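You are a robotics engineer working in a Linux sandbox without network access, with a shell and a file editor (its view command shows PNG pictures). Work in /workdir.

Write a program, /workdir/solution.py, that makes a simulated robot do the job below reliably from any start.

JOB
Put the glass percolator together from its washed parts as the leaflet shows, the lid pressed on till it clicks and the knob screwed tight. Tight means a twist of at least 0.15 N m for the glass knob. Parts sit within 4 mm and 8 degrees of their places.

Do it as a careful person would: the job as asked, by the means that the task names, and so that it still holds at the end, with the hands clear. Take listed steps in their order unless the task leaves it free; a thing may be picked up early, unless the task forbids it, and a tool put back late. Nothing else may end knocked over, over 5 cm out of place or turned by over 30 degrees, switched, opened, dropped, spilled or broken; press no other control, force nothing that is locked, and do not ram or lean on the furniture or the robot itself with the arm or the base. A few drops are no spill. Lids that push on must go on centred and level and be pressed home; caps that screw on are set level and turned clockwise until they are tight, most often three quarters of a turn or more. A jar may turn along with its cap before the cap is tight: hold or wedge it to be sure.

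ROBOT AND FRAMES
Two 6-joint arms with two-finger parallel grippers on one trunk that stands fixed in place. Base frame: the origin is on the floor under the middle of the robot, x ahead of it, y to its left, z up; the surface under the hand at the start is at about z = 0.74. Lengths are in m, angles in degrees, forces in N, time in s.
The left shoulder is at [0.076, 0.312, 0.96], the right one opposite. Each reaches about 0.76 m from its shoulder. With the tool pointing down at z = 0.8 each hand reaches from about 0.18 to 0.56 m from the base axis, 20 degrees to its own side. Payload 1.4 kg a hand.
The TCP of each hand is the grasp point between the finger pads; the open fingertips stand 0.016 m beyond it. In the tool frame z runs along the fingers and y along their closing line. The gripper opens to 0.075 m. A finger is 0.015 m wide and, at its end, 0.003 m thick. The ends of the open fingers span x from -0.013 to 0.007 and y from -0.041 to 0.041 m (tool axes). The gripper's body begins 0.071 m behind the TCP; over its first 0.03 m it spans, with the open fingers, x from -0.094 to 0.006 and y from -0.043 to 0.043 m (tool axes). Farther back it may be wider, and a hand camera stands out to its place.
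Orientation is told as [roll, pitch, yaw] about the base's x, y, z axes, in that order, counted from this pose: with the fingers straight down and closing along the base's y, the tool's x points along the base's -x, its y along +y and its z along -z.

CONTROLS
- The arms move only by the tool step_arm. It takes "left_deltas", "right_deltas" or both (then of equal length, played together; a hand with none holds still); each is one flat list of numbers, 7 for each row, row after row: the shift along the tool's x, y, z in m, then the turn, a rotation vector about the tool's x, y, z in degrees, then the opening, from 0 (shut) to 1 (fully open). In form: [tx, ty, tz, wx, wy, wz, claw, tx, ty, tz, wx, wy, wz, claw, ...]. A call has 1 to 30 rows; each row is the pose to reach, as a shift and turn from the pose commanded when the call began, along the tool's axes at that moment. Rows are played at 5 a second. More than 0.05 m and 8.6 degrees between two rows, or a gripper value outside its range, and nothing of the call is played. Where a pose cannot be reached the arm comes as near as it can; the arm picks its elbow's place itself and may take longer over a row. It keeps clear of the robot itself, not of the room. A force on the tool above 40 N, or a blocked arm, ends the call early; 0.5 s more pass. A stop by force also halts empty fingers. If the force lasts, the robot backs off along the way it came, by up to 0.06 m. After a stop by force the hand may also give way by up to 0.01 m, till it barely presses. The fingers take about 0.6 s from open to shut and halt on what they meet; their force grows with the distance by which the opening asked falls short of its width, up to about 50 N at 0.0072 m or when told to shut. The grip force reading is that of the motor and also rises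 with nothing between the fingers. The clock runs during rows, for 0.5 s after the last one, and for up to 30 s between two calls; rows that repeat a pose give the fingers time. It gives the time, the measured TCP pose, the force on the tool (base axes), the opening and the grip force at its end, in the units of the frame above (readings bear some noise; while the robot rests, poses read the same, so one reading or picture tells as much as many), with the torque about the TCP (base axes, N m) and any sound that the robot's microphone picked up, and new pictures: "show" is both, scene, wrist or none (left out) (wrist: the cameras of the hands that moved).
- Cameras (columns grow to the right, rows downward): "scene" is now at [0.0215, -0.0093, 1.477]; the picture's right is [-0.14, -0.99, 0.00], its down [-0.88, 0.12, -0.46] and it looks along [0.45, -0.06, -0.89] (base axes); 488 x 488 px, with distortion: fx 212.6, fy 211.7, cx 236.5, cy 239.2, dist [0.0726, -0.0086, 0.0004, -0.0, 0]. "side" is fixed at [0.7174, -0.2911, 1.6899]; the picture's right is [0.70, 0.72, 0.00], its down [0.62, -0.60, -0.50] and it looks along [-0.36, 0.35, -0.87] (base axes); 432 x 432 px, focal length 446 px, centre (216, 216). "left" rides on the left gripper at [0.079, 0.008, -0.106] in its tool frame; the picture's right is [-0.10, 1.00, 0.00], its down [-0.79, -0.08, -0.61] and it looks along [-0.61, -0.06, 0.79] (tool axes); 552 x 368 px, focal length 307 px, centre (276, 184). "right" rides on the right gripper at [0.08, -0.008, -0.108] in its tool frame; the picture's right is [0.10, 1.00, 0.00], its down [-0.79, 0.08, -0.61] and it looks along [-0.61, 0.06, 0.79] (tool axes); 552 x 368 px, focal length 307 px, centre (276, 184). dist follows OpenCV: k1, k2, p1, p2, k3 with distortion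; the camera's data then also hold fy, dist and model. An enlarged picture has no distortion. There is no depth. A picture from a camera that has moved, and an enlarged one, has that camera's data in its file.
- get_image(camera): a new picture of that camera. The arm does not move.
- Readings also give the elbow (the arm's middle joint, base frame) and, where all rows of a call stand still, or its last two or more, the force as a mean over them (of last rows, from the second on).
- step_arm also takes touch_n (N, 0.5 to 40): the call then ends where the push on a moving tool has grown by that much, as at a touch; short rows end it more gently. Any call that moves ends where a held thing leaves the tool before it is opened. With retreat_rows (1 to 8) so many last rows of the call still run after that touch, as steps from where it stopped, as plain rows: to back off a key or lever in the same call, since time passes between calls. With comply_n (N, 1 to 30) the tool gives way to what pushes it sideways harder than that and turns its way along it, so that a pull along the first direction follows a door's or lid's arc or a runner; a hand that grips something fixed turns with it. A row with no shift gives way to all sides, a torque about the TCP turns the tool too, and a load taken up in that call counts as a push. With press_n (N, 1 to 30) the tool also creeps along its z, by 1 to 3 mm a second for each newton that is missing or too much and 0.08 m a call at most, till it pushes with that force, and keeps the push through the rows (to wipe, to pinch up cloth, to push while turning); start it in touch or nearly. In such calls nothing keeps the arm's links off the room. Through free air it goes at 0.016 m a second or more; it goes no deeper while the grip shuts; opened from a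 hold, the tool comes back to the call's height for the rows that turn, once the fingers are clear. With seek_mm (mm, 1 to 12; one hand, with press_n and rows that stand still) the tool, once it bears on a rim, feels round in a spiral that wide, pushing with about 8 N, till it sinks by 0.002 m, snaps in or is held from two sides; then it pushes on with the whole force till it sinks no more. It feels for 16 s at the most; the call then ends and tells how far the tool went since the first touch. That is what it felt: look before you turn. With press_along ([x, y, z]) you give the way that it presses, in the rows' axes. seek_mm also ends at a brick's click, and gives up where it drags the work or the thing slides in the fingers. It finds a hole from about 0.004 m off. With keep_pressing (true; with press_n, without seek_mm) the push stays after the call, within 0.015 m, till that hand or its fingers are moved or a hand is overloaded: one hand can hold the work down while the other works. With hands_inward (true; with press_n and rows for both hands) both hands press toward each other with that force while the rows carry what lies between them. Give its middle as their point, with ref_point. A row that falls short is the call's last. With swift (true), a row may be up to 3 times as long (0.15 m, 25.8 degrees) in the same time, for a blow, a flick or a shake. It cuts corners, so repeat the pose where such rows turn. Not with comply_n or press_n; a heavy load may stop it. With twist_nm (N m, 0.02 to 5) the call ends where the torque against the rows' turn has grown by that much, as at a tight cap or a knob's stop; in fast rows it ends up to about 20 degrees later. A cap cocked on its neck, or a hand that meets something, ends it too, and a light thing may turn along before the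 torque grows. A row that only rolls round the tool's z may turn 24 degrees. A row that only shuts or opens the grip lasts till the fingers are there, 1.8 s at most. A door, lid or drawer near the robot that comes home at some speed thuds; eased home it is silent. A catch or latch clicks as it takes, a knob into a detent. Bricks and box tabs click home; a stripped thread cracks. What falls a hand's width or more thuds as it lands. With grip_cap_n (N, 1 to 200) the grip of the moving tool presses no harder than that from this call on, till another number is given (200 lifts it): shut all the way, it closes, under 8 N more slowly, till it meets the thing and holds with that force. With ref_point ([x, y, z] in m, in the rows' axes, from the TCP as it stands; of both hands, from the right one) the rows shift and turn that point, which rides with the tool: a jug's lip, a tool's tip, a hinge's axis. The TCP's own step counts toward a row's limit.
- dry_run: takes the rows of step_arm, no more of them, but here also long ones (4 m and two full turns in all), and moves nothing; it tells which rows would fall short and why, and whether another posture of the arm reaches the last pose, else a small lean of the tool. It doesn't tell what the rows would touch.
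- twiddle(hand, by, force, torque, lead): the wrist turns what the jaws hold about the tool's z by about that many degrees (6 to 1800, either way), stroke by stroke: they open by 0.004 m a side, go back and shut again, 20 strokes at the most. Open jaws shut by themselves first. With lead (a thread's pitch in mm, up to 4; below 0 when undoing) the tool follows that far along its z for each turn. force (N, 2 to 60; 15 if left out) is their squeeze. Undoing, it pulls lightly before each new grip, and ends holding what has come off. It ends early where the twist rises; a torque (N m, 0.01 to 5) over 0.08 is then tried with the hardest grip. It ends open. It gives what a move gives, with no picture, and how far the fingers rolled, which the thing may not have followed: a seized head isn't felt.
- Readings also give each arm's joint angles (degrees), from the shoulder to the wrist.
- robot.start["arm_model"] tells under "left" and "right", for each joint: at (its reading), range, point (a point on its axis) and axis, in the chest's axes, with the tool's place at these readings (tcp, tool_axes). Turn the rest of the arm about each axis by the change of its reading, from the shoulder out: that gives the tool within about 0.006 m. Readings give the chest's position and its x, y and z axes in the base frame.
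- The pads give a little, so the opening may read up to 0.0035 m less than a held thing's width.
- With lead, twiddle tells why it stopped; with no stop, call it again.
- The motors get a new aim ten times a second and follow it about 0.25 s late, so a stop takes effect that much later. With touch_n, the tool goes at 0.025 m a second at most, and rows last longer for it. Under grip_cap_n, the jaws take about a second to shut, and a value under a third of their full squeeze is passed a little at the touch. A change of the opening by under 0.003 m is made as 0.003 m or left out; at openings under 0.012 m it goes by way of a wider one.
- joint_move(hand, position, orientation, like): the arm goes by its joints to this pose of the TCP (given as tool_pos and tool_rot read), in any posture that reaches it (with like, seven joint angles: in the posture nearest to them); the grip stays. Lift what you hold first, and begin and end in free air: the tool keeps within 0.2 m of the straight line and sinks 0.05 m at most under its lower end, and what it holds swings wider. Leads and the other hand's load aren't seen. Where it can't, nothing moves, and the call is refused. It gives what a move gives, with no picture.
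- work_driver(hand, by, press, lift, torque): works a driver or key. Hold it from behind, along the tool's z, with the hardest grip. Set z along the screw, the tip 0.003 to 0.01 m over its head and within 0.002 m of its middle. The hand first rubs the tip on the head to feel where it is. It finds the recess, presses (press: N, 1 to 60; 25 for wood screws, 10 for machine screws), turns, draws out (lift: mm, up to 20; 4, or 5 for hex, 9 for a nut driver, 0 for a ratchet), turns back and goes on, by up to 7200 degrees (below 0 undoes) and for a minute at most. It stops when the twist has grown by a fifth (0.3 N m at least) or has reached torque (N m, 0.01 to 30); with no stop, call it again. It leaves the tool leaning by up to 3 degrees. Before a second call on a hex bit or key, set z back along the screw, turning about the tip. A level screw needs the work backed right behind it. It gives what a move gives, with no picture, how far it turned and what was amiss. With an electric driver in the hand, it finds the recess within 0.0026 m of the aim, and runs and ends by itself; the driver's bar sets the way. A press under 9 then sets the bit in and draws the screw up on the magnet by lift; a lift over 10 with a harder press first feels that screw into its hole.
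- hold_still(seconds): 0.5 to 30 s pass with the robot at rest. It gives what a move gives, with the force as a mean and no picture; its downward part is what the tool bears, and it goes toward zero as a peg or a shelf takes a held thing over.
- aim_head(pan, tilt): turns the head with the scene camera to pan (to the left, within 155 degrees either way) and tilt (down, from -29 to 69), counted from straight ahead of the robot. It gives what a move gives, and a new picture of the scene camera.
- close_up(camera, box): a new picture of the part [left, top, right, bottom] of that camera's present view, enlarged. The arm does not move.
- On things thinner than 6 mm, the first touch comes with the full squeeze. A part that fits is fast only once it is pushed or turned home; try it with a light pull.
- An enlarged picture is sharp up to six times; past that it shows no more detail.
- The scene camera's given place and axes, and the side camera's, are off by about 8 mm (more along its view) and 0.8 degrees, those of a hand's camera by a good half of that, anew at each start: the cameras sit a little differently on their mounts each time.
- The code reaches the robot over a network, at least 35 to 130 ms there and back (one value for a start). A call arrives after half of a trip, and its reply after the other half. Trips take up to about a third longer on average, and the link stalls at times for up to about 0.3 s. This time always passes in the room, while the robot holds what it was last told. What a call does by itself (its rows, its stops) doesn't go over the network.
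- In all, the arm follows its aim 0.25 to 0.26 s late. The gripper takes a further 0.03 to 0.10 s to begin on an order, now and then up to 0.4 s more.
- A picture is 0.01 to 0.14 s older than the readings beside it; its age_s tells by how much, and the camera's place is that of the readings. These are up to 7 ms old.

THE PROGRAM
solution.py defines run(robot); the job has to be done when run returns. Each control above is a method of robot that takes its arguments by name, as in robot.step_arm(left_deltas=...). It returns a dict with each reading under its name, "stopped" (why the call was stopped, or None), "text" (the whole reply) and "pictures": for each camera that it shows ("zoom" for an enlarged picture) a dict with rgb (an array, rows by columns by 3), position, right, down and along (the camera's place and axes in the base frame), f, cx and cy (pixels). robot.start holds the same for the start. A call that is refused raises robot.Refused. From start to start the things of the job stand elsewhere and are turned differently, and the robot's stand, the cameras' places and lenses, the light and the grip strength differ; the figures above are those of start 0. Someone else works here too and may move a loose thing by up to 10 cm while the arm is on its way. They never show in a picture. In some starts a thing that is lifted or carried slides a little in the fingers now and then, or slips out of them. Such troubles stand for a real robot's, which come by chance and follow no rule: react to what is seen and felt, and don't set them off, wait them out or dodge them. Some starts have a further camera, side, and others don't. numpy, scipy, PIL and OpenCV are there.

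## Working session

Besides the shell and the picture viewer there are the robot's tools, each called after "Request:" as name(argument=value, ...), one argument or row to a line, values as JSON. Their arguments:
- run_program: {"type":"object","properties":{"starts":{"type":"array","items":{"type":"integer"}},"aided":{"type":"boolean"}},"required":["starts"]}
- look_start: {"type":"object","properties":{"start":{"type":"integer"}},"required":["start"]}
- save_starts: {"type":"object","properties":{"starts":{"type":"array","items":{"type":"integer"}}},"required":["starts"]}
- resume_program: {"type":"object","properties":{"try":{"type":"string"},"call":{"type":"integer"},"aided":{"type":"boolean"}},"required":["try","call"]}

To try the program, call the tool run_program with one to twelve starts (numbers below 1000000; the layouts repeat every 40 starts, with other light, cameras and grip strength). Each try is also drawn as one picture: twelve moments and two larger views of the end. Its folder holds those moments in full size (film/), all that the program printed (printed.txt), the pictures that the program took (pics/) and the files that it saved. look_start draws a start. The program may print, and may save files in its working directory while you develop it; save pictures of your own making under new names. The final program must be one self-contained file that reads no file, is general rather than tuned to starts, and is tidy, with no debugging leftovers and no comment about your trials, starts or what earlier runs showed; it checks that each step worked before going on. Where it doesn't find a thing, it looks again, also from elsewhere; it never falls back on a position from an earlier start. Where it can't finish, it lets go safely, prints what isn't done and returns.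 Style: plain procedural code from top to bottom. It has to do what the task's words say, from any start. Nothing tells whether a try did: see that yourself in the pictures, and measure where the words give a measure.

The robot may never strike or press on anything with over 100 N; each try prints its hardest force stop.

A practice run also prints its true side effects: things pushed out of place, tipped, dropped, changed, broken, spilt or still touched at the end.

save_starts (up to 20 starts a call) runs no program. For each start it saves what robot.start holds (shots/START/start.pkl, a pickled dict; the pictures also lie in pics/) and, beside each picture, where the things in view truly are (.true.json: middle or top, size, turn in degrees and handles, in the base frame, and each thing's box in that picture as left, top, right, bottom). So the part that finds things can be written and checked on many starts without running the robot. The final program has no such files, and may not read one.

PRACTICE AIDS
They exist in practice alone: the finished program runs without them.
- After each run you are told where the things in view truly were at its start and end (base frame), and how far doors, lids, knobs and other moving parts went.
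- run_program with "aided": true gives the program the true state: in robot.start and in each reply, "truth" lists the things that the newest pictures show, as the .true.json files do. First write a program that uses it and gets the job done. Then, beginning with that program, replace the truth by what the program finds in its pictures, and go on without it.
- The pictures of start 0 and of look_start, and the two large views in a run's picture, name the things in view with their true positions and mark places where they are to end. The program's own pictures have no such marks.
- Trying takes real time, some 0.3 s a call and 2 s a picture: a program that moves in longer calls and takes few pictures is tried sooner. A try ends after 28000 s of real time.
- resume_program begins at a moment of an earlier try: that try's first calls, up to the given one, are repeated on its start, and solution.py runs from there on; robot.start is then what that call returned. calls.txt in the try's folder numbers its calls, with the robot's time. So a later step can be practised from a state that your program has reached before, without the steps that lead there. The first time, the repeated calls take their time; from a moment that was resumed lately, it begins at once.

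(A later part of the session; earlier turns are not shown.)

Request:
run_program(
  starts=[20,23,2,10,11,26,17,6],
  aided=true,
)

```text
start 20: the program ran to its end; ended at 1068 s after 743 calls; force stops 0; side effects: none; picture: runs/037_start20/film.png
truly, at the start (base frame, m): percolator pot middle [0.404, -0.127, 0.806], turned -34.0 degrees; pump stem middle [0.595, -0.107, 0.811], turned -83.0 degrees; basket spring middle [0.597, 0.182, 0.749], turned 84.0 degrees; brass collar middle [0.736, 0.045, 0.744], turned 62.0 degrees; coffee basket middle [0.506, -0.41, 0.758], turned 120.0 degrees; mesh filter middle [0.506, -0.295, 0.75], turned -122.0 degrees; spreader plate middle [0.57, 0.006, 0.748], turned 123.0 degrees; sealing ring middle [0.33, 0.025, 0.762], turned -113.0 degrees; pot lid middle [0.351, -0.328, 0.756], turned -78.0 degrees; glass knob middle [0.383, -0.454, 0.754], turned 15.0 degrees; draining board middle [0.35, 0.071, 0.75], turned -113.0 degrees
truly, at the end (base frame, m): percolator pot middle [0.403, -0.127, 0.806], turned -35.0 degrees; pump stem middle [0.392, -0.12, 0.815], turned -63.0 degrees; basket spring middle [0.392, -0.119, 0.811], turned 53.0 degrees; brass collar middle [0.392, -0.119, 0.824], turned 82.0 degrees; coffee basket middle [0.391, -0.12, 0.847], turned 162.0 degrees; mesh filter middle [0.391, -0.12, 0.841], turned -152.0 degrees; spreader plate middle [0.391, -0.12, 0.872], turned 101.0 degrees; sealing ring middle [0.392, -0.121, 0.885], turned -135.0 degrees; pot lid middle [0.393, -0.12, 0.881], turned -55.0 degrees; glass knob middle [0.393, -0.12, 0.901], turned 49.0 degrees
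brass collar: the brass collar is not where it was
mesh filter: the mesh filter is not where it was
The percolator is put together.
END 1496s [('stem', 4, 0), ('spring', 62, 0), ('collar', 80, 0), ('basket', 89, 0), ('filter', 91, 0), ('plate', 125, 0), ('lid', 125, 0), ('ring', 143, 0), ('knob', 147, 0)]

start 23: the program ran to its end; ended at 1261 s after 914 calls; force stops 0; side effects: none; picture: runs/037_start23/film.png
truly, at the start (base frame, m): percolator pot middle [0.533, -0.124, 0.806], turned -177.0 degrees; pump stem middle [0.587, -0.02, 0.811], turned -32.0 degrees; basket spring middle [0.45, 0.363, 0.749], turned -122.0 degrees; brass collar middle [0.507, 0.018, 0.744], turned -2.0 degrees; coffee basket middle [0.438, -0.234, 0.758], turned 75.0 degrees; mesh filter middle [0.775, -0.233, 0.75], turned -22.0 degrees; spreader plate middle [0.403, 0.106, 0.748], turned 1.0 degrees; sealing ring middle [0.535, 0.204, 0.762], turned -79.0 degrees; pot lid middle [0.573, -0.33, 0.756], turned 100.0 degrees; glass knob middle [0.405, -0.022, 0.754], turned 79.0 degrees; draining board middle [0.526, 0.254, 0.75], turned -79.0 degrees
truly, at the end (base frame, m): percolator pot middle [0.533, -0.123, 0.806], turned 178.0 degrees; pump stem middle [0.545, -0.124, 0.815], turned -29.0 degrees; basket spring middle [0.544, -0.124, 0.811], turned 167.0 degrees; brass collar middle [0.545, -0.124, 0.824], turned -38.0 degrees; coffee basket middle [0.544, -0.124, 0.847], turned 81.0 degrees; mesh filter middle [0.545, -0.123, 0.841], turned -4.0 degrees; spreader plate middle [0.545, -0.124, 0.872], turned -32.0 degrees; sealing ring middle [0.546, -0.123, 0.885], turned -145.0 degrees; pot lid middle [0.546, -0.123, 0.881], turned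 93.0 degrees; glass knob middle [0.546, -0.123, 0.901], turned 20.0 degrees
glass knob: the right arm stopped: stopped in row 5 (right hand): the arm was blocked; the commanded pose is now the measured one
The percolator is put together.
END 1684s [('stem', 4, 0), ('spring', 62, 0), ('collar', 80, 0), ('basket', 89, 0), ('filter', 91, 0), ('plate', 125, 0), ('lid', 125, 0), ('ring', 143, 0), ('knob', 147, 0)]

start 2: the program ran to its end; ended at 1271 s after 874 calls; force stops 0; side effects: none; picture: runs/037_start2/film.png
truly, at the start (base frame, m): percolator pot middle [0.441, 0.005, 0.806], turned -177.0 degrees; pump stem middle [0.599, 0.111, 0.811], turned 129.0 degrees; basket spring middle [0.598, 0.196, 0.749], turned -179.0 degrees; brass collar middle [0.437, 0.299, 0.744], turned -133.0 degrees; coffee basket middle [0.446, -0.116, 0.758], turned -59.0 degrees; mesh filter middle [0.439, -0.337, 0.75], turned 116.0 degrees; spreader plate middle [0.679, -0.063, 0.748], turned -91.0 degrees; sealing ring middle [0.416, 0.118, 0.762], turned -64.0 degrees; pot lid middle [0.512, -0.232, 0.756], turned 98.0 degrees; glass knob middle [0.535, -0.418, 0.754], turned -93.0 degrees; draining board middle [0.394, 0.163, 0.75], turned -64.0 degrees
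truly, at the end (base frame, m): percolator pot middle [0.443, 0.004, 0.806], turned -178.0 degrees; pump stem middle [0.454, 0.004, 0.815], turned 112.0 degrees; basket spring middle [0.454, 0.005, 0.811], turned 166.0 degrees; brass collar middle [0.455, 0.004, 0.824], turned -143.0 degrees; coffee basket middle [0.454, 0.004, 0.847], turned -48.0 degrees; mesh filter middle [0.454, 0.004, 0.841], turned 143.0 degrees; spreader plate middle [0.454, 0.004, 0.872], turned -72.0 degrees; sealing ring middle [0.455, 0.004, 0.885], turned 15.0 degrees; pot lid middle [0.456, 0.005, 0.881], turned 119.0 degrees; glass knob middle [0.456, 0.005, 0.901], turned -62.0 degrees
pot lid: the right arm stopped: stopped in row 11 (right hand): the held thing left the tool; the commanded pose is now the measured one
glass knob: the glass knob does not go on
The percolator is put together.
END 1732s [('stem', 4, 0), ('spring', 62, 0), ('collar', 80, 0), ('basket', 89, 0), ('filter', 91, 0), ('plate', 125, 0), ('lid', 125, 0), ('ring', 143, 0), ('knob', 147, 0)]

start 10: the program ran to its end; ended at 1599 s after 1125 calls; force stops 3, the hardest at 40 N; side effects: none; picture: runs/037_start10/film.png
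truly, at the start (base frame, m): percolator pot middle [0.44, -0.02, 0.806], turned 113.0 degrees; pump stem middle [0.206, 0.272, 0.811], turned 140.0 degrees; basket spring middle [0.264, 0.538, 0.749], turned -60.0 degrees; brass collar middle [0.378, 0.319, 0.744], turned -177.0 degrees; coffee basket middle [0.502, 0.133, 0.758], turned -116.0 degrees; mesh filter middle [0.687, 0.103, 0.75], turned -66.0 degrees; spreader plate middle [0.526, 0.312, 0.748], turned -80.0 degrees; sealing ring middle [0.202, 0.395, 0.762], turned -33.0 degrees; pot lid middle [0.331, 0.229, 0.756], turned -15.0 degrees; glass knob middle [0.723, 0.179, 0.754], turned -81.0 degrees; draining board middle [0.159, 0.421, 0.75], turned -33.0 degrees; leaflet middle [0.588, 0.48, 0.873], turned -43.0 degrees
truly, at the end (base frame, m): percolator pot middle [0.44, -0.02, 0.806], turned 111.0 degrees; pump stem middle [0.443, -0.031, 0.815], turned -173.0 degrees; basket spring middle [0.443, -0.031, 0.811], turned 163.0 degrees; brass collar middle [0.443, -0.031, 0.824], turned 123.0 degrees; coffee basket middle [0.443, -0.031, 0.847], turned -139.0 degrees; mesh filter middle [0.443, -0.031, 0.841], turned -90.0 degrees; spreader plate middle [0.443, -0.031, 0.872], turned -123.0 degrees; sealing ring middle [0.444, -0.032, 0.885], turned 132.0 degrees; pot lid middle [0.444, -0.032, 0.881], turned -22.0 degrees; glass knob middle [0.444, -0.032, 0.901], turned -103.0 degrees; draining board middle [0.157, 0.419, 0.75], turned -33.0 degrees
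pump stem: the pump stem cannot be lined up
sealing ring: the sealing ring is not in the fingers
sealing ring: the sealing ring is not under the hand
glass knob: the left arm stopped: stopped in row 8 (left hand): the arm was blocked (hand on something outside); the commanded pose is now the measured one
glass knob: the glass knob is not under the hand
glass knob: the left arm stopped: stopped in row 8 (left hand): the force on the tool passed its limit at 40 N (the readings are from after the stop); the commanded pose is now the measured one
glass knob: the left arm stopped: stopped in row 11 (left hand): the force on the tool passed its limit at 40 N (the readings are from after the stop); the commanded pose is now the measured one
glass knob: the left arm stopped: stopped in row 3 (left hand): the force on the tool passed its limit at 40 N (the readings are from after the stop); the commanded pose is now the measured one
The percolator is put together.
END 1952s [('stem', 4, 0), ('spring', 62, 0), ('collar', 80, 0), ('basket', 89, 0), ('filter', 91, 0), ('plate', 125, 0), ('lid', 125, 0), ('ring', 143, 0), ('knob', 147, 0)]

start 11: the program ran to its end; ended at 896 s after 649 calls; force stops 0; side effects: none; picture: runs/037_start11/film.png
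truly, at the start (base frame, m): percolator pot middle [0.408, 0.129, 0.806], turned -36.0 degrees; pump stem middle [0.598, 0.121, 0.811], turned 73.0 degrees; basket spring middle [0.378, 0.336, 0.761], turned 53.0 degrees; brass collar middle [0.563, 0.46, 0.744], turned 107.0 degrees; coffee basket middle [0.426, -0.259, 0.758], turned -5.0 degrees; mesh filter middle [0.574, -0.167, 0.75], turned 102.0 degrees; spreader plate middle [0.545, 0.274, 0.748], turned -166.0 degrees; sealing ring middle [0.374, 0.287, 0.762], turned -128.0 degrees; pot lid middle [0.483, -0.055, 0.756], turned -20.0 degrees; glass knob middle [0.49, -0.337, 0.754], turned 145.0 degrees; draining board middle [0.405, 0.327, 0.75], turned -128.0 degrees
truly, at the end (base frame, m): percolator pot middle [0.406, 0.129, 0.806], turned -37.0 degrees; pump stem middle [0.395, 0.136, 0.815], turned 63.0 degrees; basket spring middle [0.395, 0.136, 0.811], turned -45.0 degrees; brass collar middle [0.395, 0.137, 0.824], turned 61.0 degrees; coffee basket middle [0.394, 0.136, 0.847], turned 38.0 degrees; mesh filter middle [0.394, 0.136, 0.841], turned 138.0 degrees; spreader plate middle [0.395, 0.136, 0.872], turned 169.0 degrees; sealing ring middle [0.396, 0.137, 0.885], turned -140.0 degrees; pot lid middle [0.396, 0.137, 0.881], turned -19.0 degrees; glass knob middle [0.396, 0.137, 0.901], turned -180.0 degrees; draining board middle [0.406, 0.327, 0.75], turned -127.0 degrees
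The percolator is put together.
END 1391s [('stem', 4, 0), ('spring', 62, 0), ('collar', 80, 0), ('basket', 89, 0), ('filter', 91, 0), ('plate', 125, 0), ('lid', 125, 0), ('ring', 143, 0), ('knob', 147, 0)]

start 26: the program ran to its end; ended at 1334 s after 917 calls; force stops 0; side effects: none; picture: runs/037_start26/film.png
truly, at the start (base frame, m): percolator pot middle [0.418, -0.256, 0.806], turned -165.0 degrees; pump stem middle [0.589, -0.025, 0.811], turned -157.0 degrees; basket spring middle [0.483, 0.242, 0.746], turned -133.0 degrees; brass collar middle [0.585, 0.163, 0.744], turned 14.0 degrees; coffee basket middle [0.484, -0.132, 0.758], turned 5.0 degrees; mesh filter middle [0.571, -0.214, 0.75], turned 29.0 degrees; spreader plate middle [0.514, 0.212, 0.748], turned -95.0 degrees; sealing ring middle [0.35, 0.129, 0.762], turned -89.0 degrees; pot lid middle [0.44, -0.452, 0.756], turned -6.0 degrees; glass knob middle [0.582, -0.384, 0.754], turned -16.0 degrees; draining board middle [0.349, 0.179, 0.75], turned -89.0 degrees
truly, at the end (base frame, m): percolator pot middle [0.359, -0.251, 0.806], turned -167.0 degrees; pump stem middle [0.371, -0.247, 0.815], turned -178.0 degrees; basket spring middle [0.37, -0.247, 0.811], turned -134.0 degrees; brass collar middle [0.371, -0.247, 0.824], turned -27.0 degrees; coffee basket middle [0.37, -0.247, 0.847], turned 6.0 degrees; mesh filter middle [0.37, -0.246, 0.841], turned -2.0 degrees; spreader plate middle [0.371, -0.246, 0.872], turned -152.0 degrees; sealing ring middle [0.371, -0.248, 0.885], turned -113.0 degrees; pot lid middle [0.371, -0.248, 0.881], turned 13.0 degrees; glass knob middle [0.371, -0.248, 0.901], turned -19.0 degrees
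pump stem: the pot is not where it was
spreader plate: the spreader plate is not in the fingers
The percolator is put together.
END 1725s [('stem', 4, 0), ('spring', 62, 0), ('collar', 80, 0), ('basket', 89, 0), ('filter', 91, 0), ('plate', 125, 0), ('lid', 125, 0), ('ring', 143, 0), ('knob', 147, 0)]

start 17: the program ran to its end; ended at 961 s after 669 calls; force stops 0; side effects: none; picture: runs/037_start17/film.png
truly, at the start (base frame, m): percolator pot middle [0.316, 0.055, 0.806], turned 141.0 degrees; pump stem middle [0.442, 0.449, 0.811], turned 177.0 degrees; basket spring middle [0.376, 0.363, 0.749], turned 7.0 degrees; brass collar middle [0.492, 0.051, 0.744], turned -88.0 degrees; coffee basket middle [0.553, -0.32, 0.758], turned 163.0 degrees; mesh filter middle [0.334, -0.106, 0.75], turned -6.0 degrees; spreader plate middle [0.227, 0.256, 0.748], turned -129.0 degrees; sealing ring middle [0.32, 0.27, 0.762], turned -90.0 degrees; pot lid middle [0.457, -0.183, 0.756], turned 66.0 degrees; glass knob middle [0.201, -0.226, 0.754], turned -152.0 degrees; draining board middle [0.32, 0.32, 0.75], turned -90.0 degrees; leaflet middle [0.678, 0.111, 0.873], turned -93.0 degrees
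truly, at the end (base frame, m): percolator pot middle [0.316, 0.054, 0.806], turned 140.0 degrees; pump stem middle [0.325, 0.045, 0.815], turned 112.0 degrees; basket spring middle [0.324, 0.045, 0.811], turned -37.0 degrees; brass collar middle [0.324, 0.045, 0.824], turned -104.0 degrees; coffee basket middle [0.324, 0.045, 0.847], turned -144.0 degrees; mesh filter middle [0.325, 0.045, 0.841], turned -8.0 degrees; spreader plate middle [0.324, 0.045, 0.872], turned -147.0 degrees; sealing ring middle [0.326, 0.046, 0.885], turned -147.0 degrees; pot lid middle [0.326, 0.046, 0.881], turned 92.0 degrees; glass knob middle [0.326, 0.046, 0.901], turned -155.0 degrees; draining board middle [0.32, 0.32, 0.75], turned -90.0 degrees
The percolator is put together.
END 1354s [('stem', 4, 0), ('spring', 62, 0), ('collar', 80, 0), ('basket', 89, 0), ('filter', 91, 0), ('plate', 125, 0), ('lid', 125, 0), ('ring', 143, 0), ('knob', 147, 0)]

start 6: the program ran to its end; ended at 1268 s after 817 calls; force stops 0; side effects: none; picture: runs/037_start6/film.png
truly, at the start (base frame, m): percolator pot middle [0.453, -0.078, 0.806], turned -92.0 degrees; pump stem middle [0.518, 0.212, 0.811], turned 28.0 degrees; basket spring middle [0.415, 0.059, 0.749], turned 65.0 degrees; brass collar middle [0.338, 0.013, 0.744], turned 108.0 degrees; coffee basket middle [0.526, -0.306, 0.758], turned 104.0 degrees; mesh filter middle [0.346, -0.068, 0.75], turned 76.0 degrees; spreader plate middle [0.617, 0.183, 0.748], turned -94.0 degrees; sealing ring middle [0.319, 0.24, 0.762], turned -106.0 degrees; pot lid middle [0.384, -0.275, 0.756], turned -2.0 degrees; glass knob middle [0.547, -0.087, 0.754], turned 44.0 degrees; draining board middle [0.333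, 0.288, 0.75], turned -106.0 degrees
truly, at the end (base frame, m): percolator pot middle [0.453, -0.078, 0.806], turned -92.0 degrees; basket spring middle [0.452, -0.066, 0.811], turned 100.0 degrees; brass collar middle [0.452, -0.066, 0.824], turned 137.0 degrees; coffee basket middle [0.452, -0.066, 0.847], turned 136.0 degrees; mesh filter middle [0.452, -0.066, 0.841], turned 8.0 degrees; spreader plate middle [0.452, -0.065, 0.872], turned -125.0 degrees; sealing ring middle [0.453, -0.065, 0.885], turned -106.0 degrees; pot lid middle [0.453, -0.066, 0.881], turned 62.0 degrees; glass knob middle [0.547, -0.087, 0.754], turned 44.0 degrees; draining board middle [0.333, 0.288, 0.75], turned -106.0 degrees
pot lid: the pot lid is not where it was
sealing ring: the left hand does not reach so far
glass knob: the glass knob is nowhere to be seen
glass knob: the glass knob is not where it was
glass knob: the glass knob is nowhere to be seen
glass knob: the glass knob is not where it was
glass knob: the glass knob is nowhere to be seen
glass knob: the glass knob is not where it was
glass knob: the glass knob is nowhere to be seen
glass knob: the glass knob is nowhere to be seen
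giving up: the glass knob could not be fitted
not done: glass knob
END 1225s [('stem', 4, 0), ('spring', 62, 0), ('collar', 80, 0), ('basket', 89, 0), ('filter', 91, 0), ('plate', 125, 0), ('lid', 125, 0), ('ring', 143, 0), ('knob', 0, 0)]
```

```bash
cd /workdir; ls; ls src dev; wc -l src/*.py; ls runs 2>/dev/null | tail -30
```

```text
dev
pics
runs
shots
solution.py
src
src_ctx2
src_ctx3
src_ctx4
src_ctx5
src_ctx6
start0
tmp
dev:
an1.py
b.sh
b2.py
b3.py
b4.py
build.sh
bundle.py
dry.py
dry2.py
e1.py
e7.py
e8.py
e9.py
ed.py
explib.py
explib2.py
finger.py
finger2.py
first.py
geo.py
kcal.py
kcal0.py
kin.py
lg.sh
lib.py
look.py
models.py
o1.py
o2.py
o3.py
o4.py
o5.py
o6.py
o7.py
o8.py
o9.py
ov.py
plot.py
pv.py
r1.py
rt.py
show.py
sv.py
t1.py
t_mount.py
t_truth.py
views.py
vis.py

src:
a_head.py
b_arm.py
c_plan.py
d_vision.py
e_eye.py
f_survey.py
g_pick.py
h_place.py
i_knob.py
j_route.py
k_main.py
x_collect.py
x_dev.py
x_survey.py
x_t.py
y_t.py
    87 src/a_head.py
   200 src/b_arm.py
   146 src/c_plan.py
   312 src/d_vision.py
    89 src/e_eye.py
   286 src/f_survey.py
   289 src/g_pick.py
   301 src/h_place.py
    99 src/i_knob.py
   182 src/j_route.py
   160 src/k_main.py
    62 src/x_collect.py
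   130 src/x_dev.py
    62 src/x_survey.py
    11 src/x_t.py
     1 src/y_t.py
  2417 total
030_start12
030_start3
030_start4
030_start8
031_start8
032_start8
033_start8
034_start0
034_start12
034_start15
034_start22
034_start3
034_start8
035_start0
035_start1
035_start12
035_start22
035_start3
035_start5
035_start7
035_start9
036_start22
037_start10
037_start11
037_start17
037_start2
037_start20
037_start23
037_start26
037_start6
```

```bash
cd /workdir; cat src/a_head.py src/b_arm.py src/c_plan.py
```

```text
"""Put the glass percolator together.

The head camera finds the parts. Each part is then picked and set in its place under the eye of the hand's
own camera, which fits edge models of the parts to its pictures. Lengths are in m and angles in degrees,
except in the edge models, which are written in mm. Poses are 4 x 4 frames in the base frame; a part's own
frame has its origin in the middle of its underside and z along its axis.
"""
import cv2
import numpy as np
from scipy.spatial import ConvexHull
from scipy.spatial.transform import Rotation

TABLE = 0.74
UP = np.array([0.0, 0.0, 1.0])
DOWN = np.diag([-1.0, 1.0, -1.0])
HANDS = ("left", "right")
FULL_GAP = 0.075

POT, STEM, SPRING, COLLAR = "percolator pot", "pump stem", "basket spring", "brass collar"
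BASKET, FILTER, PLATE, LID = "coffee basket", "mesh filter", "spreader plate", "pot lid"
RING, KNOB = "sealing ring", "glass knob"
ORDER = (STEM, SPRING, COLLAR, BASKET, FILTER, PLATE, LID, RING, KNOB)

# Outer radius and height of each part.
SIZE = {POT: (0.046, 0.133), STEM: (0.028, 0.142), SPRING: (0.007, 0.018), COLLAR: (0.010, 0.009),
        BASKET: (0.030, 0.036), FILTER: (0.0265, 0.020), PLATE: (0.030, 0.015), LID: (0.046, 0.032),
        RING: (0.020, 0.004), KNOB: (0.019, 0.028)}


class Trouble(Exception):
    """A step did not work out."""


# ---------------------------------------------------------------- geometry

def unit(v):
    return v / np.linalg.norm(v, axis=-1, keepdims=True)


def turn(vector):
    return Rotation.from_rotvec(vector).as_matrix()


def turn_of(rot):
    return Rotation.from_matrix(rot).as_rotvec()


def frame(rot, pos):
    out = np.zeros(np.broadcast_shapes(np.shape(rot)[:-2], np.shape(pos)[:-1]) + (4, 4))
    out[..., :3, :3], out[..., :3, 3], out[..., 3, 3] = rot, pos, 1
    return out


def upright(pos):
    return frame(np.eye(3), pos)


def shifted(pose, by):
    return frame(pose[..., :3, :3], pose[..., :3, 3] + by)


def carry(pose, points):
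    return points @ np.swapaxes(pose[..., :3, :3], -1, -2) + (pose[:3, 3] if pose.ndim == 2 else pose[..., None, :3, 3])


def swing(a, b):
    """The smallest rotation that takes direction a to direction b."""
    cross = np.cross(a, b)
    return turn(unit(cross + 1e-12) * np.arctan2(np.linalg.norm(cross), a @ b))


def angle_between(a, b):
    return np.degrees(np.arctan2(np.linalg.norm(np.cross(a, b)), a @ b))


def attitude(yaw, pitch, roll=0.0):
    angles = np.stack(np.broadcast_arrays(roll, pitch, yaw), -1)
    return Rotation.from_euler("xyz", angles.reshape(-1, 3), degrees=True).as_matrix().reshape(angles.shape + (3,)) @ DOWN


def heading(v):
    return np.degrees(np.arctan2(v[..., 1], v[..., 0]))


def level(yaw):
    return np.stack([np.cos(np.radians(yaw)), np.sin(np.radians(yaw)), 0.0 * yaw], -1)


# ---------------------------------------------------------------- the arms

JOINTS = [0, 1, 3, 4, 5, 6]
FRICTION = np.array([0.52, 1.6, 1.0, 1.3, 1.15, 0.92])
STIFFNESS = np.radians([80.0, 80, 80, 10, 10, 10])


def new_arm(robot, hand):
    """The state of one arm. q is what its motors read; error is how far its joints (degrees) and its base
    (degrees about x and y, mm) truly lie from what they read, and doubt is the covariance of that."""
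    start = robot.start
    given = {key: np.array(value, float) for key, value in start["arm_model"][hand].items()}
    arm = {"robot": robot, "hand": hand, "at": given["at"][JOINTS], "limits": given["range"][JOINTS].T,
           "axis": unit(given["axis"][JOINTS]), "point": given["point"][JOINTS],
           "tool": frame(Rotation.from_matrix(given["tool_axes"].T).as_matrix(), given["tcp"]),
           "chest": upright(start["chest position"]), "drift": np.eye(4), "error": np.zeros(11),
           "sag": np.zeros(6), "friction": FRICTION.copy(), "kick": np.array([FRICTION, FRICTION]),
           "gap": FULL_GAP, "held": None, "heard": "", "blocked": False, "idle": [], "stiff": []}
    arm["base"] = carry(arm["chest"], arm["point"][0])
    note_reading(arm, start)
    arm["aim"] = arm["q"]
    return arm


def forward(arm, q):
    """For joint angles (any number of sets): the tool's pose, and each joint's axis and a point on it."""
    angles = np.radians(q - arm["at"])[..., None, None]
    pose = np.broadcast_to(arm["drift"] @ arm["chest"], np.shape(q)[:-1] + (4, 4))
    axes, points = [], []
    for j, (axis, point) in enumerate(zip(arm["axis"], arm["point"])):
        axes.append(pose[..., :3, :3] @ axis)
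        points.append(pose[..., :3, :3] @ point + pose[..., :3, 3])
        k = np.cross(np.eye(3), axis)
        rot = np.eye(3) + np.sin(angles[..., j, :, :]) * k + (1 - np.cos(angles[..., j, :, :])) * (k @ k)
        pose = pose @ frame(rot, point - rot @ point)
    return pose @ arm["tool"], np.stack(axes, -2), np.stack(points, -2)


def jacobian(axes, points, at):
    """Shift of the point (m) and turn (rad) for a degree of each joint."""
    return np.radians(np.swapaxes(np.concatenate([np.cross(axes, at[..., None, :] - points), axes], -1), -1, -2))


def inverse(arm, goal, seed=None, margin=3.0):
    """Joint angles for tool poses, and by how much (m) each is missed."""
    low, high = arm["limits"] + [[margin], [-margin]]
    low[2], high[2] = 14.0, 150.0
    if seed is None:
        seed = np.zeros(goal.shape[:-2] + (6,)) + [0, 45, 85, 30, 90, 0]
        seed[..., 0] = heading(goal[..., :3, 3] - arm["base"]) * arm["axis"][0, 2]
    q = np.clip(seed + np.zeros(goal.shape[:-2] + (6,)), low, high)
    weight = np.array([1, 1, 1, 0.3, 0.3, 0.3])
    for _ in range(30):
        pose, axes, points = forward(arm, q)
        spin = turn_of((goal[..., :3, :3] @ np.swapaxes(pose[..., :3, :3], -1, -2)).reshape(-1, 3, 3))
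        error = np.concatenate([goal[..., :3, 3] - pose[..., :3, 3], spin.reshape(q.shape[:-1] + (3,))], -1) * weight
        if np.abs(error).max() < 1e-5:
            break
        jac = jacobian(axes, points, pose[..., :3, 3]) * weight[:, None]
        for _ in range(2):
            back = np.swapaxes(jac, -1, -2)
            step = np.linalg.solve(back @ jac + 2e-8 * np.eye(6), back @ error[..., None])[..., 0]
            jac = jac * ~((q <= low) & (step < 0) | (q >= high) & (step > 0))[..., None, :]
        q = np.clip(q + step / np.maximum(1, np.abs(step).max(-1, keepdims=True) / 25), low, high)
    return q, np.linalg.norm(error, axis=-1)


def note_reading(arm, reply):
    hand = arm["hand"]
    q = np.array(reply[hand + "_joint angles"])[JOINTS]
    pose, axes, points = forward(arm, q)
    jac = jacobian(axes, points, pose[:3, 3])[:3]
    rounding = carry(arm["drift"], np.array(reply[hand + "_tool_pos"])) - pose[:3, 3]
    arm["q"] = q + jac.T @ np.linalg.solve(jac @ jac.T + 1e-6 * np.eye(3), rounding)
    arm["opening"], arm["force"] = reply[hand + "_finger_gap"], np.array(reply[hand + "_contact_force"])
    arm["reply"] = reply


def joints(arm):
    return arm["q"] + arm["error"][:6]


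def tool_pose(arm):
    return forward(arm, joints(arm))[0]


def send(arm, aims, gap=None, **options):
    """Play motor aims, one to a row."""
    arm["gap"] = arm["gap"] if gap is None else gap
    aims = np.clip(aims, arm["limits"][0] + 0.3, arm["limits"][1] - 0.3)
    poses = [forward(arm, arm["aim"])[0]]
    for pose in forward(arm, aims)[0]:
        shift, spin = pose[:3, 3] - poses[-1][:3, 3], turn_of(pose[:3, :3] @ poses[-1][:3, :3].T)
        count = int(max(np.linalg.norm(shift) / 0.045, np.degrees(np.linalg.norm(spin)) / 8)) + 1
        poses += [frame(turn(-spin * k / count) @ pose[:3, :3], pose[:3, 3] - shift * k / count) for k in range(count)][::-1]
    arm["aim"] = aims[-1]
    for first in range(0, len(poses) - 1, 30):
        steps = np.linalg.inv(poses[first]) @ np.array(poses[first + 1:first + 31])
        claw = np.full(len(steps), min(arm["gap"] / FULL_GAP, 1.0))
        rows = np.c_[steps[:, :3, 3], np.degrees(turn_of(steps[:, :3, :3])), claw]
        try:
            reply = arm["robot"].step_arm(**{arm["hand"] + "_deltas": rows.ravel().tolist()}, **options)
        except arm["robot"].Refused as refusal:
            arm["aim"], arm["blocked"] = arm["q"], True
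            raise Trouble("a move of the %s arm was refused: %s" % (arm["hand"], refusal)) from refusal
        arm["heard"] += " " + (reply.get("heard") or "")
        for each in (arm, arm["other"]):
            note_reading(each, reply)
        if reply["stopped"] or "out of reach" in reply["text"]:
            for each in (arm, arm["other"]) if reply["stopped"] else (arm,):
                each["aim"] = each["q"]
            arm["blocked"] |= not reply["stopped"]
            raise Trouble("the %s arm stopped: %s" % (arm["hand"], reply["stopped"] or "out of reach"))


def take_up_aim(arm):
    """After a row that fell short, where the motors are aimed is not known. A move by the joints sets it afresh."""
    robot, hand, reply = arm["robot"], arm["hand"], arm["reply"]
    arm["blocked"] = False
    try:
        reply = robot.joint_move(hand=hand, position=reply[hand + "_tool_pos"], orientation=reply[hand + "_tool_rot"],
                                 like=reply[hand + "_joint angles"])
    except robot.Refused:
        return
    arm["aim"] = arm["q"]
    note_reading(arm, reply)


def glide(arm, path, gap=None, pace=1.0, free=True):
    """Go through these joint angles. Each motor is aimed ahead by as much as its friction holds it back,
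    which is learnt from the moves that end in free air."""
    path = np.vstack([joints(arm), path]) - arm["error"][:6]
    fine = np.vstack([np.linspace(a, b, 12, endpoint=False) for a, b in zip(path, path[1:])] + [path[-1]])
    poses = forward(arm, fine)[0]
    spin = np.degrees(np.linalg.norm(turn_of(poses[1:, :3, :3] @ np.swapaxes(poses[:-1, :3, :3], 1, 2)), axis=1))
    shift = np.linalg.norm(np.diff(poses[:, :3, 3], axis=0), axis=1)
    length = np.r_[0, np.cumsum(np.max([shift / 0.022, spin / 4.0, np.abs(np.diff(fine, axis=0)).max(1) / 5], 0) + 1e-9)]
    share = np.linspace(0, 1, int(length[-1] / pace) + 3)
    share -= 0.08 * np.sin(2 * np.pi * share) - 0.12 * share * (1 - share)
    rows = np.array([np.interp(share * length[-1], length, column) for column in fine.T]).T
    way, aims = np.zeros(6), []
    for before, row in zip(rows, rows[1:]):
        way = np.clip(way + (row - before) / 0.25, -1, 1)
        aims.append(row + arm["sag"] + way * arm["friction"])
    send(arm, aims + [aims[-1]] * 2 + [rows[-1] + arm["sag"]], gap)
    moved = np.abs(rows[-1] - rows[max(0, len(rows) - 4)]) > 0.8
    short = np.clip(rows[-1] - arm["q"], -0.6, 0.6) * moved * free
    arm["sag"] += 0.2 * short
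    arm["friction"] = np.clip(arm["friction"] + 0.2 * short * way, 0.5 * FRICTION, 2 * FRICTION)


def set_gap(arm, gap, **options):
    send(arm, [arm["q"] + arm["sag"]] * 3, gap, **options)


def way_to(arm, point, goal, used):
    """By how much these three joints have to turn to bring a point that rides with the tool to the goal."""
    step = np.zeros(6)
    for _ in range(2):
        pose, axes, points = forward(arm, joints(arm) + step)
        at = carry(pose, point)
        step[used] += np.linalg.solve(jacobian(axes, points, at)[:3, used], goal - at)
    return step


def creep(arm, step, tolerance):
    """Turn the joints by small angles, with short kicks against their friction, till each is within its tolerance."""
    goal = arm["q"] + step
    for _ in range(10):
        before, want = arm["q"], np.abs(goal - arm["q"])
        way = np.sign(goal - before) * (want > tolerance)
        if not way.any():
            break
        side = (way > 0).astype(int), np.arange(6)
        rest = np.where(way == 0, goal, before) + arm["sag"]
        send(arm, [rest + way * (arm["kick"][side] + 1.2 * want)] * 2 + [rest + way * want])
        short = np.abs(way) * want - (arm["q"] - before) * way
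        arm["kick"][side] += np.clip(0.5 * short + 0.06 * FRICTION * (short > 0.75 * want), -0.15, 0.25)
        arm["kick"] = np.clip(arm["kick"], 0.4 * FRICTION, 2.2 * FRICTION)


def strain(arm, q, point, force):
    """How far the motors have to be aimed beyond q for the tool to exert this force at a point of its own."""
    pose, axes, points = forward(arm, q)
    return force @ np.degrees(jacobian(axes, points, carry(pose, point))[:3]) / STIFFNESS


def shove(arm, poses, point, force):
    """Move through these poses while pushing straight down with a point of the tool."""
    path = inverse(arm, poses, joints(arm), 1.0)[0]
    lead = arm["sag"] - arm["error"][:6] + np.clip((path[-1] - joints(arm)) / 0.25, -1, 1) * arm["friction"]
    aims = [q + lead + strain(arm, q, point, -force * UP) for q in path]
    send(arm, aims + aims[-1:] * 2)


def press(arm, point, force):
    """Push straight down with a point of the tool."""
    aim = arm["q"] + arm["sag"] + strain(arm, joints(arm), point, -force * UP)
    send(arm, list(np.linspace(arm["aim"], aim, 4)[1:]) + [aim] * 2)

# ---------------------------------------------------------------- keeping clear

# Balls (x, y, z, radius in mm, tool frame) that fill one finger, y counted from its pad, and the hand.
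FINGER_BALLS = np.array([[-10, 2, 12, 4], [-3, 2, 12, 4], [3, 2, 12, 4], [0, 4, 0, 7], [-10, 4, 0, 7], [-19, 4, 0, 7],
                         [-3, 7, -18, 10], [-18, 7, -18, 10], [-33, 7, -18, 10], [-8, 11, -42, 14], [-32, 11, -42, 14],
                         [-56, 11, -42, 14], [-82, 12, -55, 13]]) / 1000
HAND_BALLS = np.array([[x, y, -82, 25] for x in (-73, -44, -15) for y in (-25, 25)]
                      + [[-44, 0, -120, 35], [-44, 0, -160, 35], [10, 0, -110, 12], [45, 0, -110, 12], [83, 0, -116, 22]]) / 1000
PLATFORM = np.array([[-0.2, -0.43, 0.798], [0.155, 0.43, 0.848]])
BOARD = np.array([[-0.085, -0.032, 0], [0.085, 0.032, 0.014]])
BLOCKS = 0.05


def body_balls(arm, q, gap, held=None):
    """Centres and radii of the balls that fill the hand, what it holds, and the arm from the elbow on."""
    pose, _, points = forward(arm, q)
    finger = FINGER_BALLS + [0, gap / 2, 0, 0]
    own = np.vstack([finger, finger * [1, -1, 1, 1], HAND_BALLS] + ([] if held is None else [held]))
    wrist, elbow, bend = carry(pose, np.array([[-0.044, 0, -0.165]]))[..., 0, :], points[..., 2, :], points[..., 3, :]
    links = [wrist + (points[..., 4, :] - wrist) * share for share in (0, 0.9, 1.8)]
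    links += [bend + (elbow - bend) * share for share in (0, 0.25, 0.5, 0.75)]
    return np.concatenate([carry(pose, own[:, :3]), np.stack(links, -2)], -2), np.r_[own[:, 3], np.full(len(links), 0.04)]


def part_balls(name, pose):
    """Balls that fill a part at this pose."""
    radius, height = SIZE[name]
    size = min(height / 2, radius, 0.008)
    rim = [[*(level(a)[:2] * (radius - size)), size, size] for a in range(0, 360, 30)]
    balls = np.array(rim + [[0, 0, z, size] for z in np.arange(size, height, 0.015)])
    return np.c_[carry(pose, balls[:, :3]), balls[:, 3]]


def posts(world, skip=()):
    """What stands on the table, as upright cylinders: x, y, radius and the height of the top."""
    out = [[0.0, 0.0, 0.0, 0.0]]
    for name, pose in world["parts"].items():
        radius, height = SIZE[name]
        if name in skip:
            continue
        if name == POT:
            top = 0.181 if KNOB in world["stack"] else 0.158 if LID in world["stack"] else 0.147
            out += [[*pose[:2, 3], radius, pose[2, 3] + 0.142], [*pose[:2, 3], 0.02, pose[2, 3] + top]]
        elif name == STEM and pose[2, 2] > 0.9:
            out += [[*pose[:2, 3], 0.008, pose[2, 3] + height], [*pose[:2, 3], radius, pose[2, 3] + 0.015]]
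        else:
            ends = carry(pose, np.outer(np.linspace(0, height, 5), UP))
            out += [[x, y, radius, z + radius * np.hypot(*pose[:2, 2])] for x, y, z in ends[0 if pose[2, 2] < 0.9 else 4:]]
    if POT in world["parts"]:
        pot = world["parts"][POT]
        for reach, radius, top in ((0.06, 0.012, 0.122), (0.082, 0.014, 0.122), (-0.06, 0.014, 0.135)):
            out.append([*carry(pot, np.array([reach, 0, 0]))[:2], radius, TABLE + top])
    return np.array(out)


def box_corners(box):
    return box[np.indices((2, 2, 2)).reshape(3, -1).T, np.arange(3)]


def box_distance(points, low, high):
    beyond = np.maximum(low - points, points - high)
    return np.linalg.norm(np.maximum(beyond, 0), axis=-1) + np.minimum(beyond.max(-1), 0)


def post_distance(points, stand):
    aside = np.linalg.norm(points[..., None, :2] - stand[:, :2], axis=-1) - stand[:, 2]
    above = points[..., None, 2] - stand[:, 3]
    return (np.hypot(np.maximum(aside, 0), np.maximum(above, 0)) + np.minimum(np.maximum(aside, above), 0)).min(-1)


def clearance(world, arm, q, gap, held=None, skip=(), mind_other=False):
    """For each set of joint angles the least distance to the things on the table and to the robot itself."""
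    centres, radii = body_balls(arm, q, gap, held)
    other, own = arm["other"], carry(np.linalg.inv(arm["drift"]), centres)
    trunk = np.array([[0, 0, 0.05, 1.6], [*arm["base"][:2], 0.047, 1.01], [*other["base"][:2], 0.05, 1.25]])
    room = np.minimum(post_distance(own, trunk), box_distance(own, *PLATFORM)) - world["margin"]
    room = np.minimum(room, post_distance(centres, posts(world, skip)))
    for pose, low, high in world["boxes"]:
        room = np.minimum(room, box_distance(carry(np.linalg.inv(pose), centres), low, high))
    # The table is no hindrance to the fingers and what they hold.
    rest = np.r_[np.zeros(2 * len(FINGER_BALLS)), np.ones(len(HAND_BALLS)), np.zeros(0 if held is None else len(held)), np.ones(7)]
    room = np.minimum(room, centres[..., 2] - TABLE + 0.04 * (1 - rest))
    if world["board"] is not None:
        on_board = any(world["parts"][name][2, 3] > TABLE + 0.01 for name in skip if name in world["parts"])
        above = box_distance(carry(np.linalg.inv(world["board"]), centres), *BOARD)
        room = np.minimum(room, above + 0.04 * (1 - rest) * on_board)
    if mind_other:
        far, far_radii = (x[2 * len(FINGER_BALLS) - 1:] for x in body_balls(other, joints(other), other["gap"]))
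        room = np.minimum(room, (np.linalg.norm(centres[..., None, :] - far, axis=-1) - far_radii - 0.02).min(-1))
    return (room - radii).min(-1)


def crowding(room):
    """The cost of having only so much room."""
    return np.where(room > -0.004, (np.maximum(0.02 - room, 0) / 0.008) ** 2, np.inf)


def load(arm):
    return None if arm["held"] is None else part_balls(arm["held"], arm["grasp"])


def raised(arm, q, heights, reaches):
    """Postures above this one: at each height, and drawn in to each reach."""
    pose = forward(arm, q)[0]
    out = pose[:3, 3] - arm["base"]
    goals = [frame(pose[:3, :3], np.r_[arm["base"][:2] + out[:2] * min(1, reach / np.hypot(*out[:2])), max(z, pose[2, 3])])
             for z in heights for reach in reaches]
    return inverse(arm, np.array(goals), q)[0]


def travel(world, arm, goal, gap=None, skip=()):
    """Move to these joint angles by the shortest of some ways that keeps clear of everything."""
    gap = arm["gap"] if gap is None else gap
    width = arm["opening"] if arm["held"] else max(gap, arm["opening"])
    start = joints(arm)
    heights, reaches = (0.82, 0.87, 0.92, 0.97, 1.02, 1.06), (0.8, 0.42, 0.3)
    ups, downs = raised(arm, start, heights, reaches), raised(arm, goal, heights, reaches)
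    ways = [[start, start, goal, goal]] + [[start, a, b, goal] for a, b in zip(ups, downs)]
    ways += [[start, a, goal, goal] for a in ups] + [[start, start, b, goal] for b in downs]
    ways = np.array(ways)
    samples = np.concatenate([np.linspace(ways[:, k], ways[:, k + 1], n) for k, n in enumerate((8, 24, 8))])
    tips = forward(arm, samples)[0][..., :3, 3]
    length = np.linalg.norm(np.diff(tips, axis=0), axis=-1).sum(0)
    best, best_cost = None, np.inf
    for k in np.argsort(length):
        if length[k] > best_cost:
            break
        room = clearance(world, arm, samples[:, k], width, load(arm), skip, True)
        ends = [room[i] + 0.25 * np.linalg.norm(tips[:, k] - tips[i, k], axis=1) for i in (0, -1)]
        lack = np.maximum(np.minimum(np.minimum(*ends), 0.035) - room, 0).max()
        if length[k] + 40 * lack < best_cost:
            best, best_cost, best_lack = ways[k], length[k] + 40 * lack, lack
    if best_lack > 0.025:
        raise Trouble("there is no clear way for the %s arm" % arm["hand"])
    glide(arm, best[1:], gap)


def park(world, arm):
    """Fold the arm away to its own side, out of the head camera's view."""
    side = 1 if arm["hand"] == "left" else -1
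    goal = frame(attitude(75 * side, 0), np.r_[(arm["base"] + 0.2 * level(75 * side))[:2], 0.99])
    q = inverse(arm, goal)[0]
    if np.abs(q - joints(arm)).max() > 8:
        travel(world, arm, q)
```

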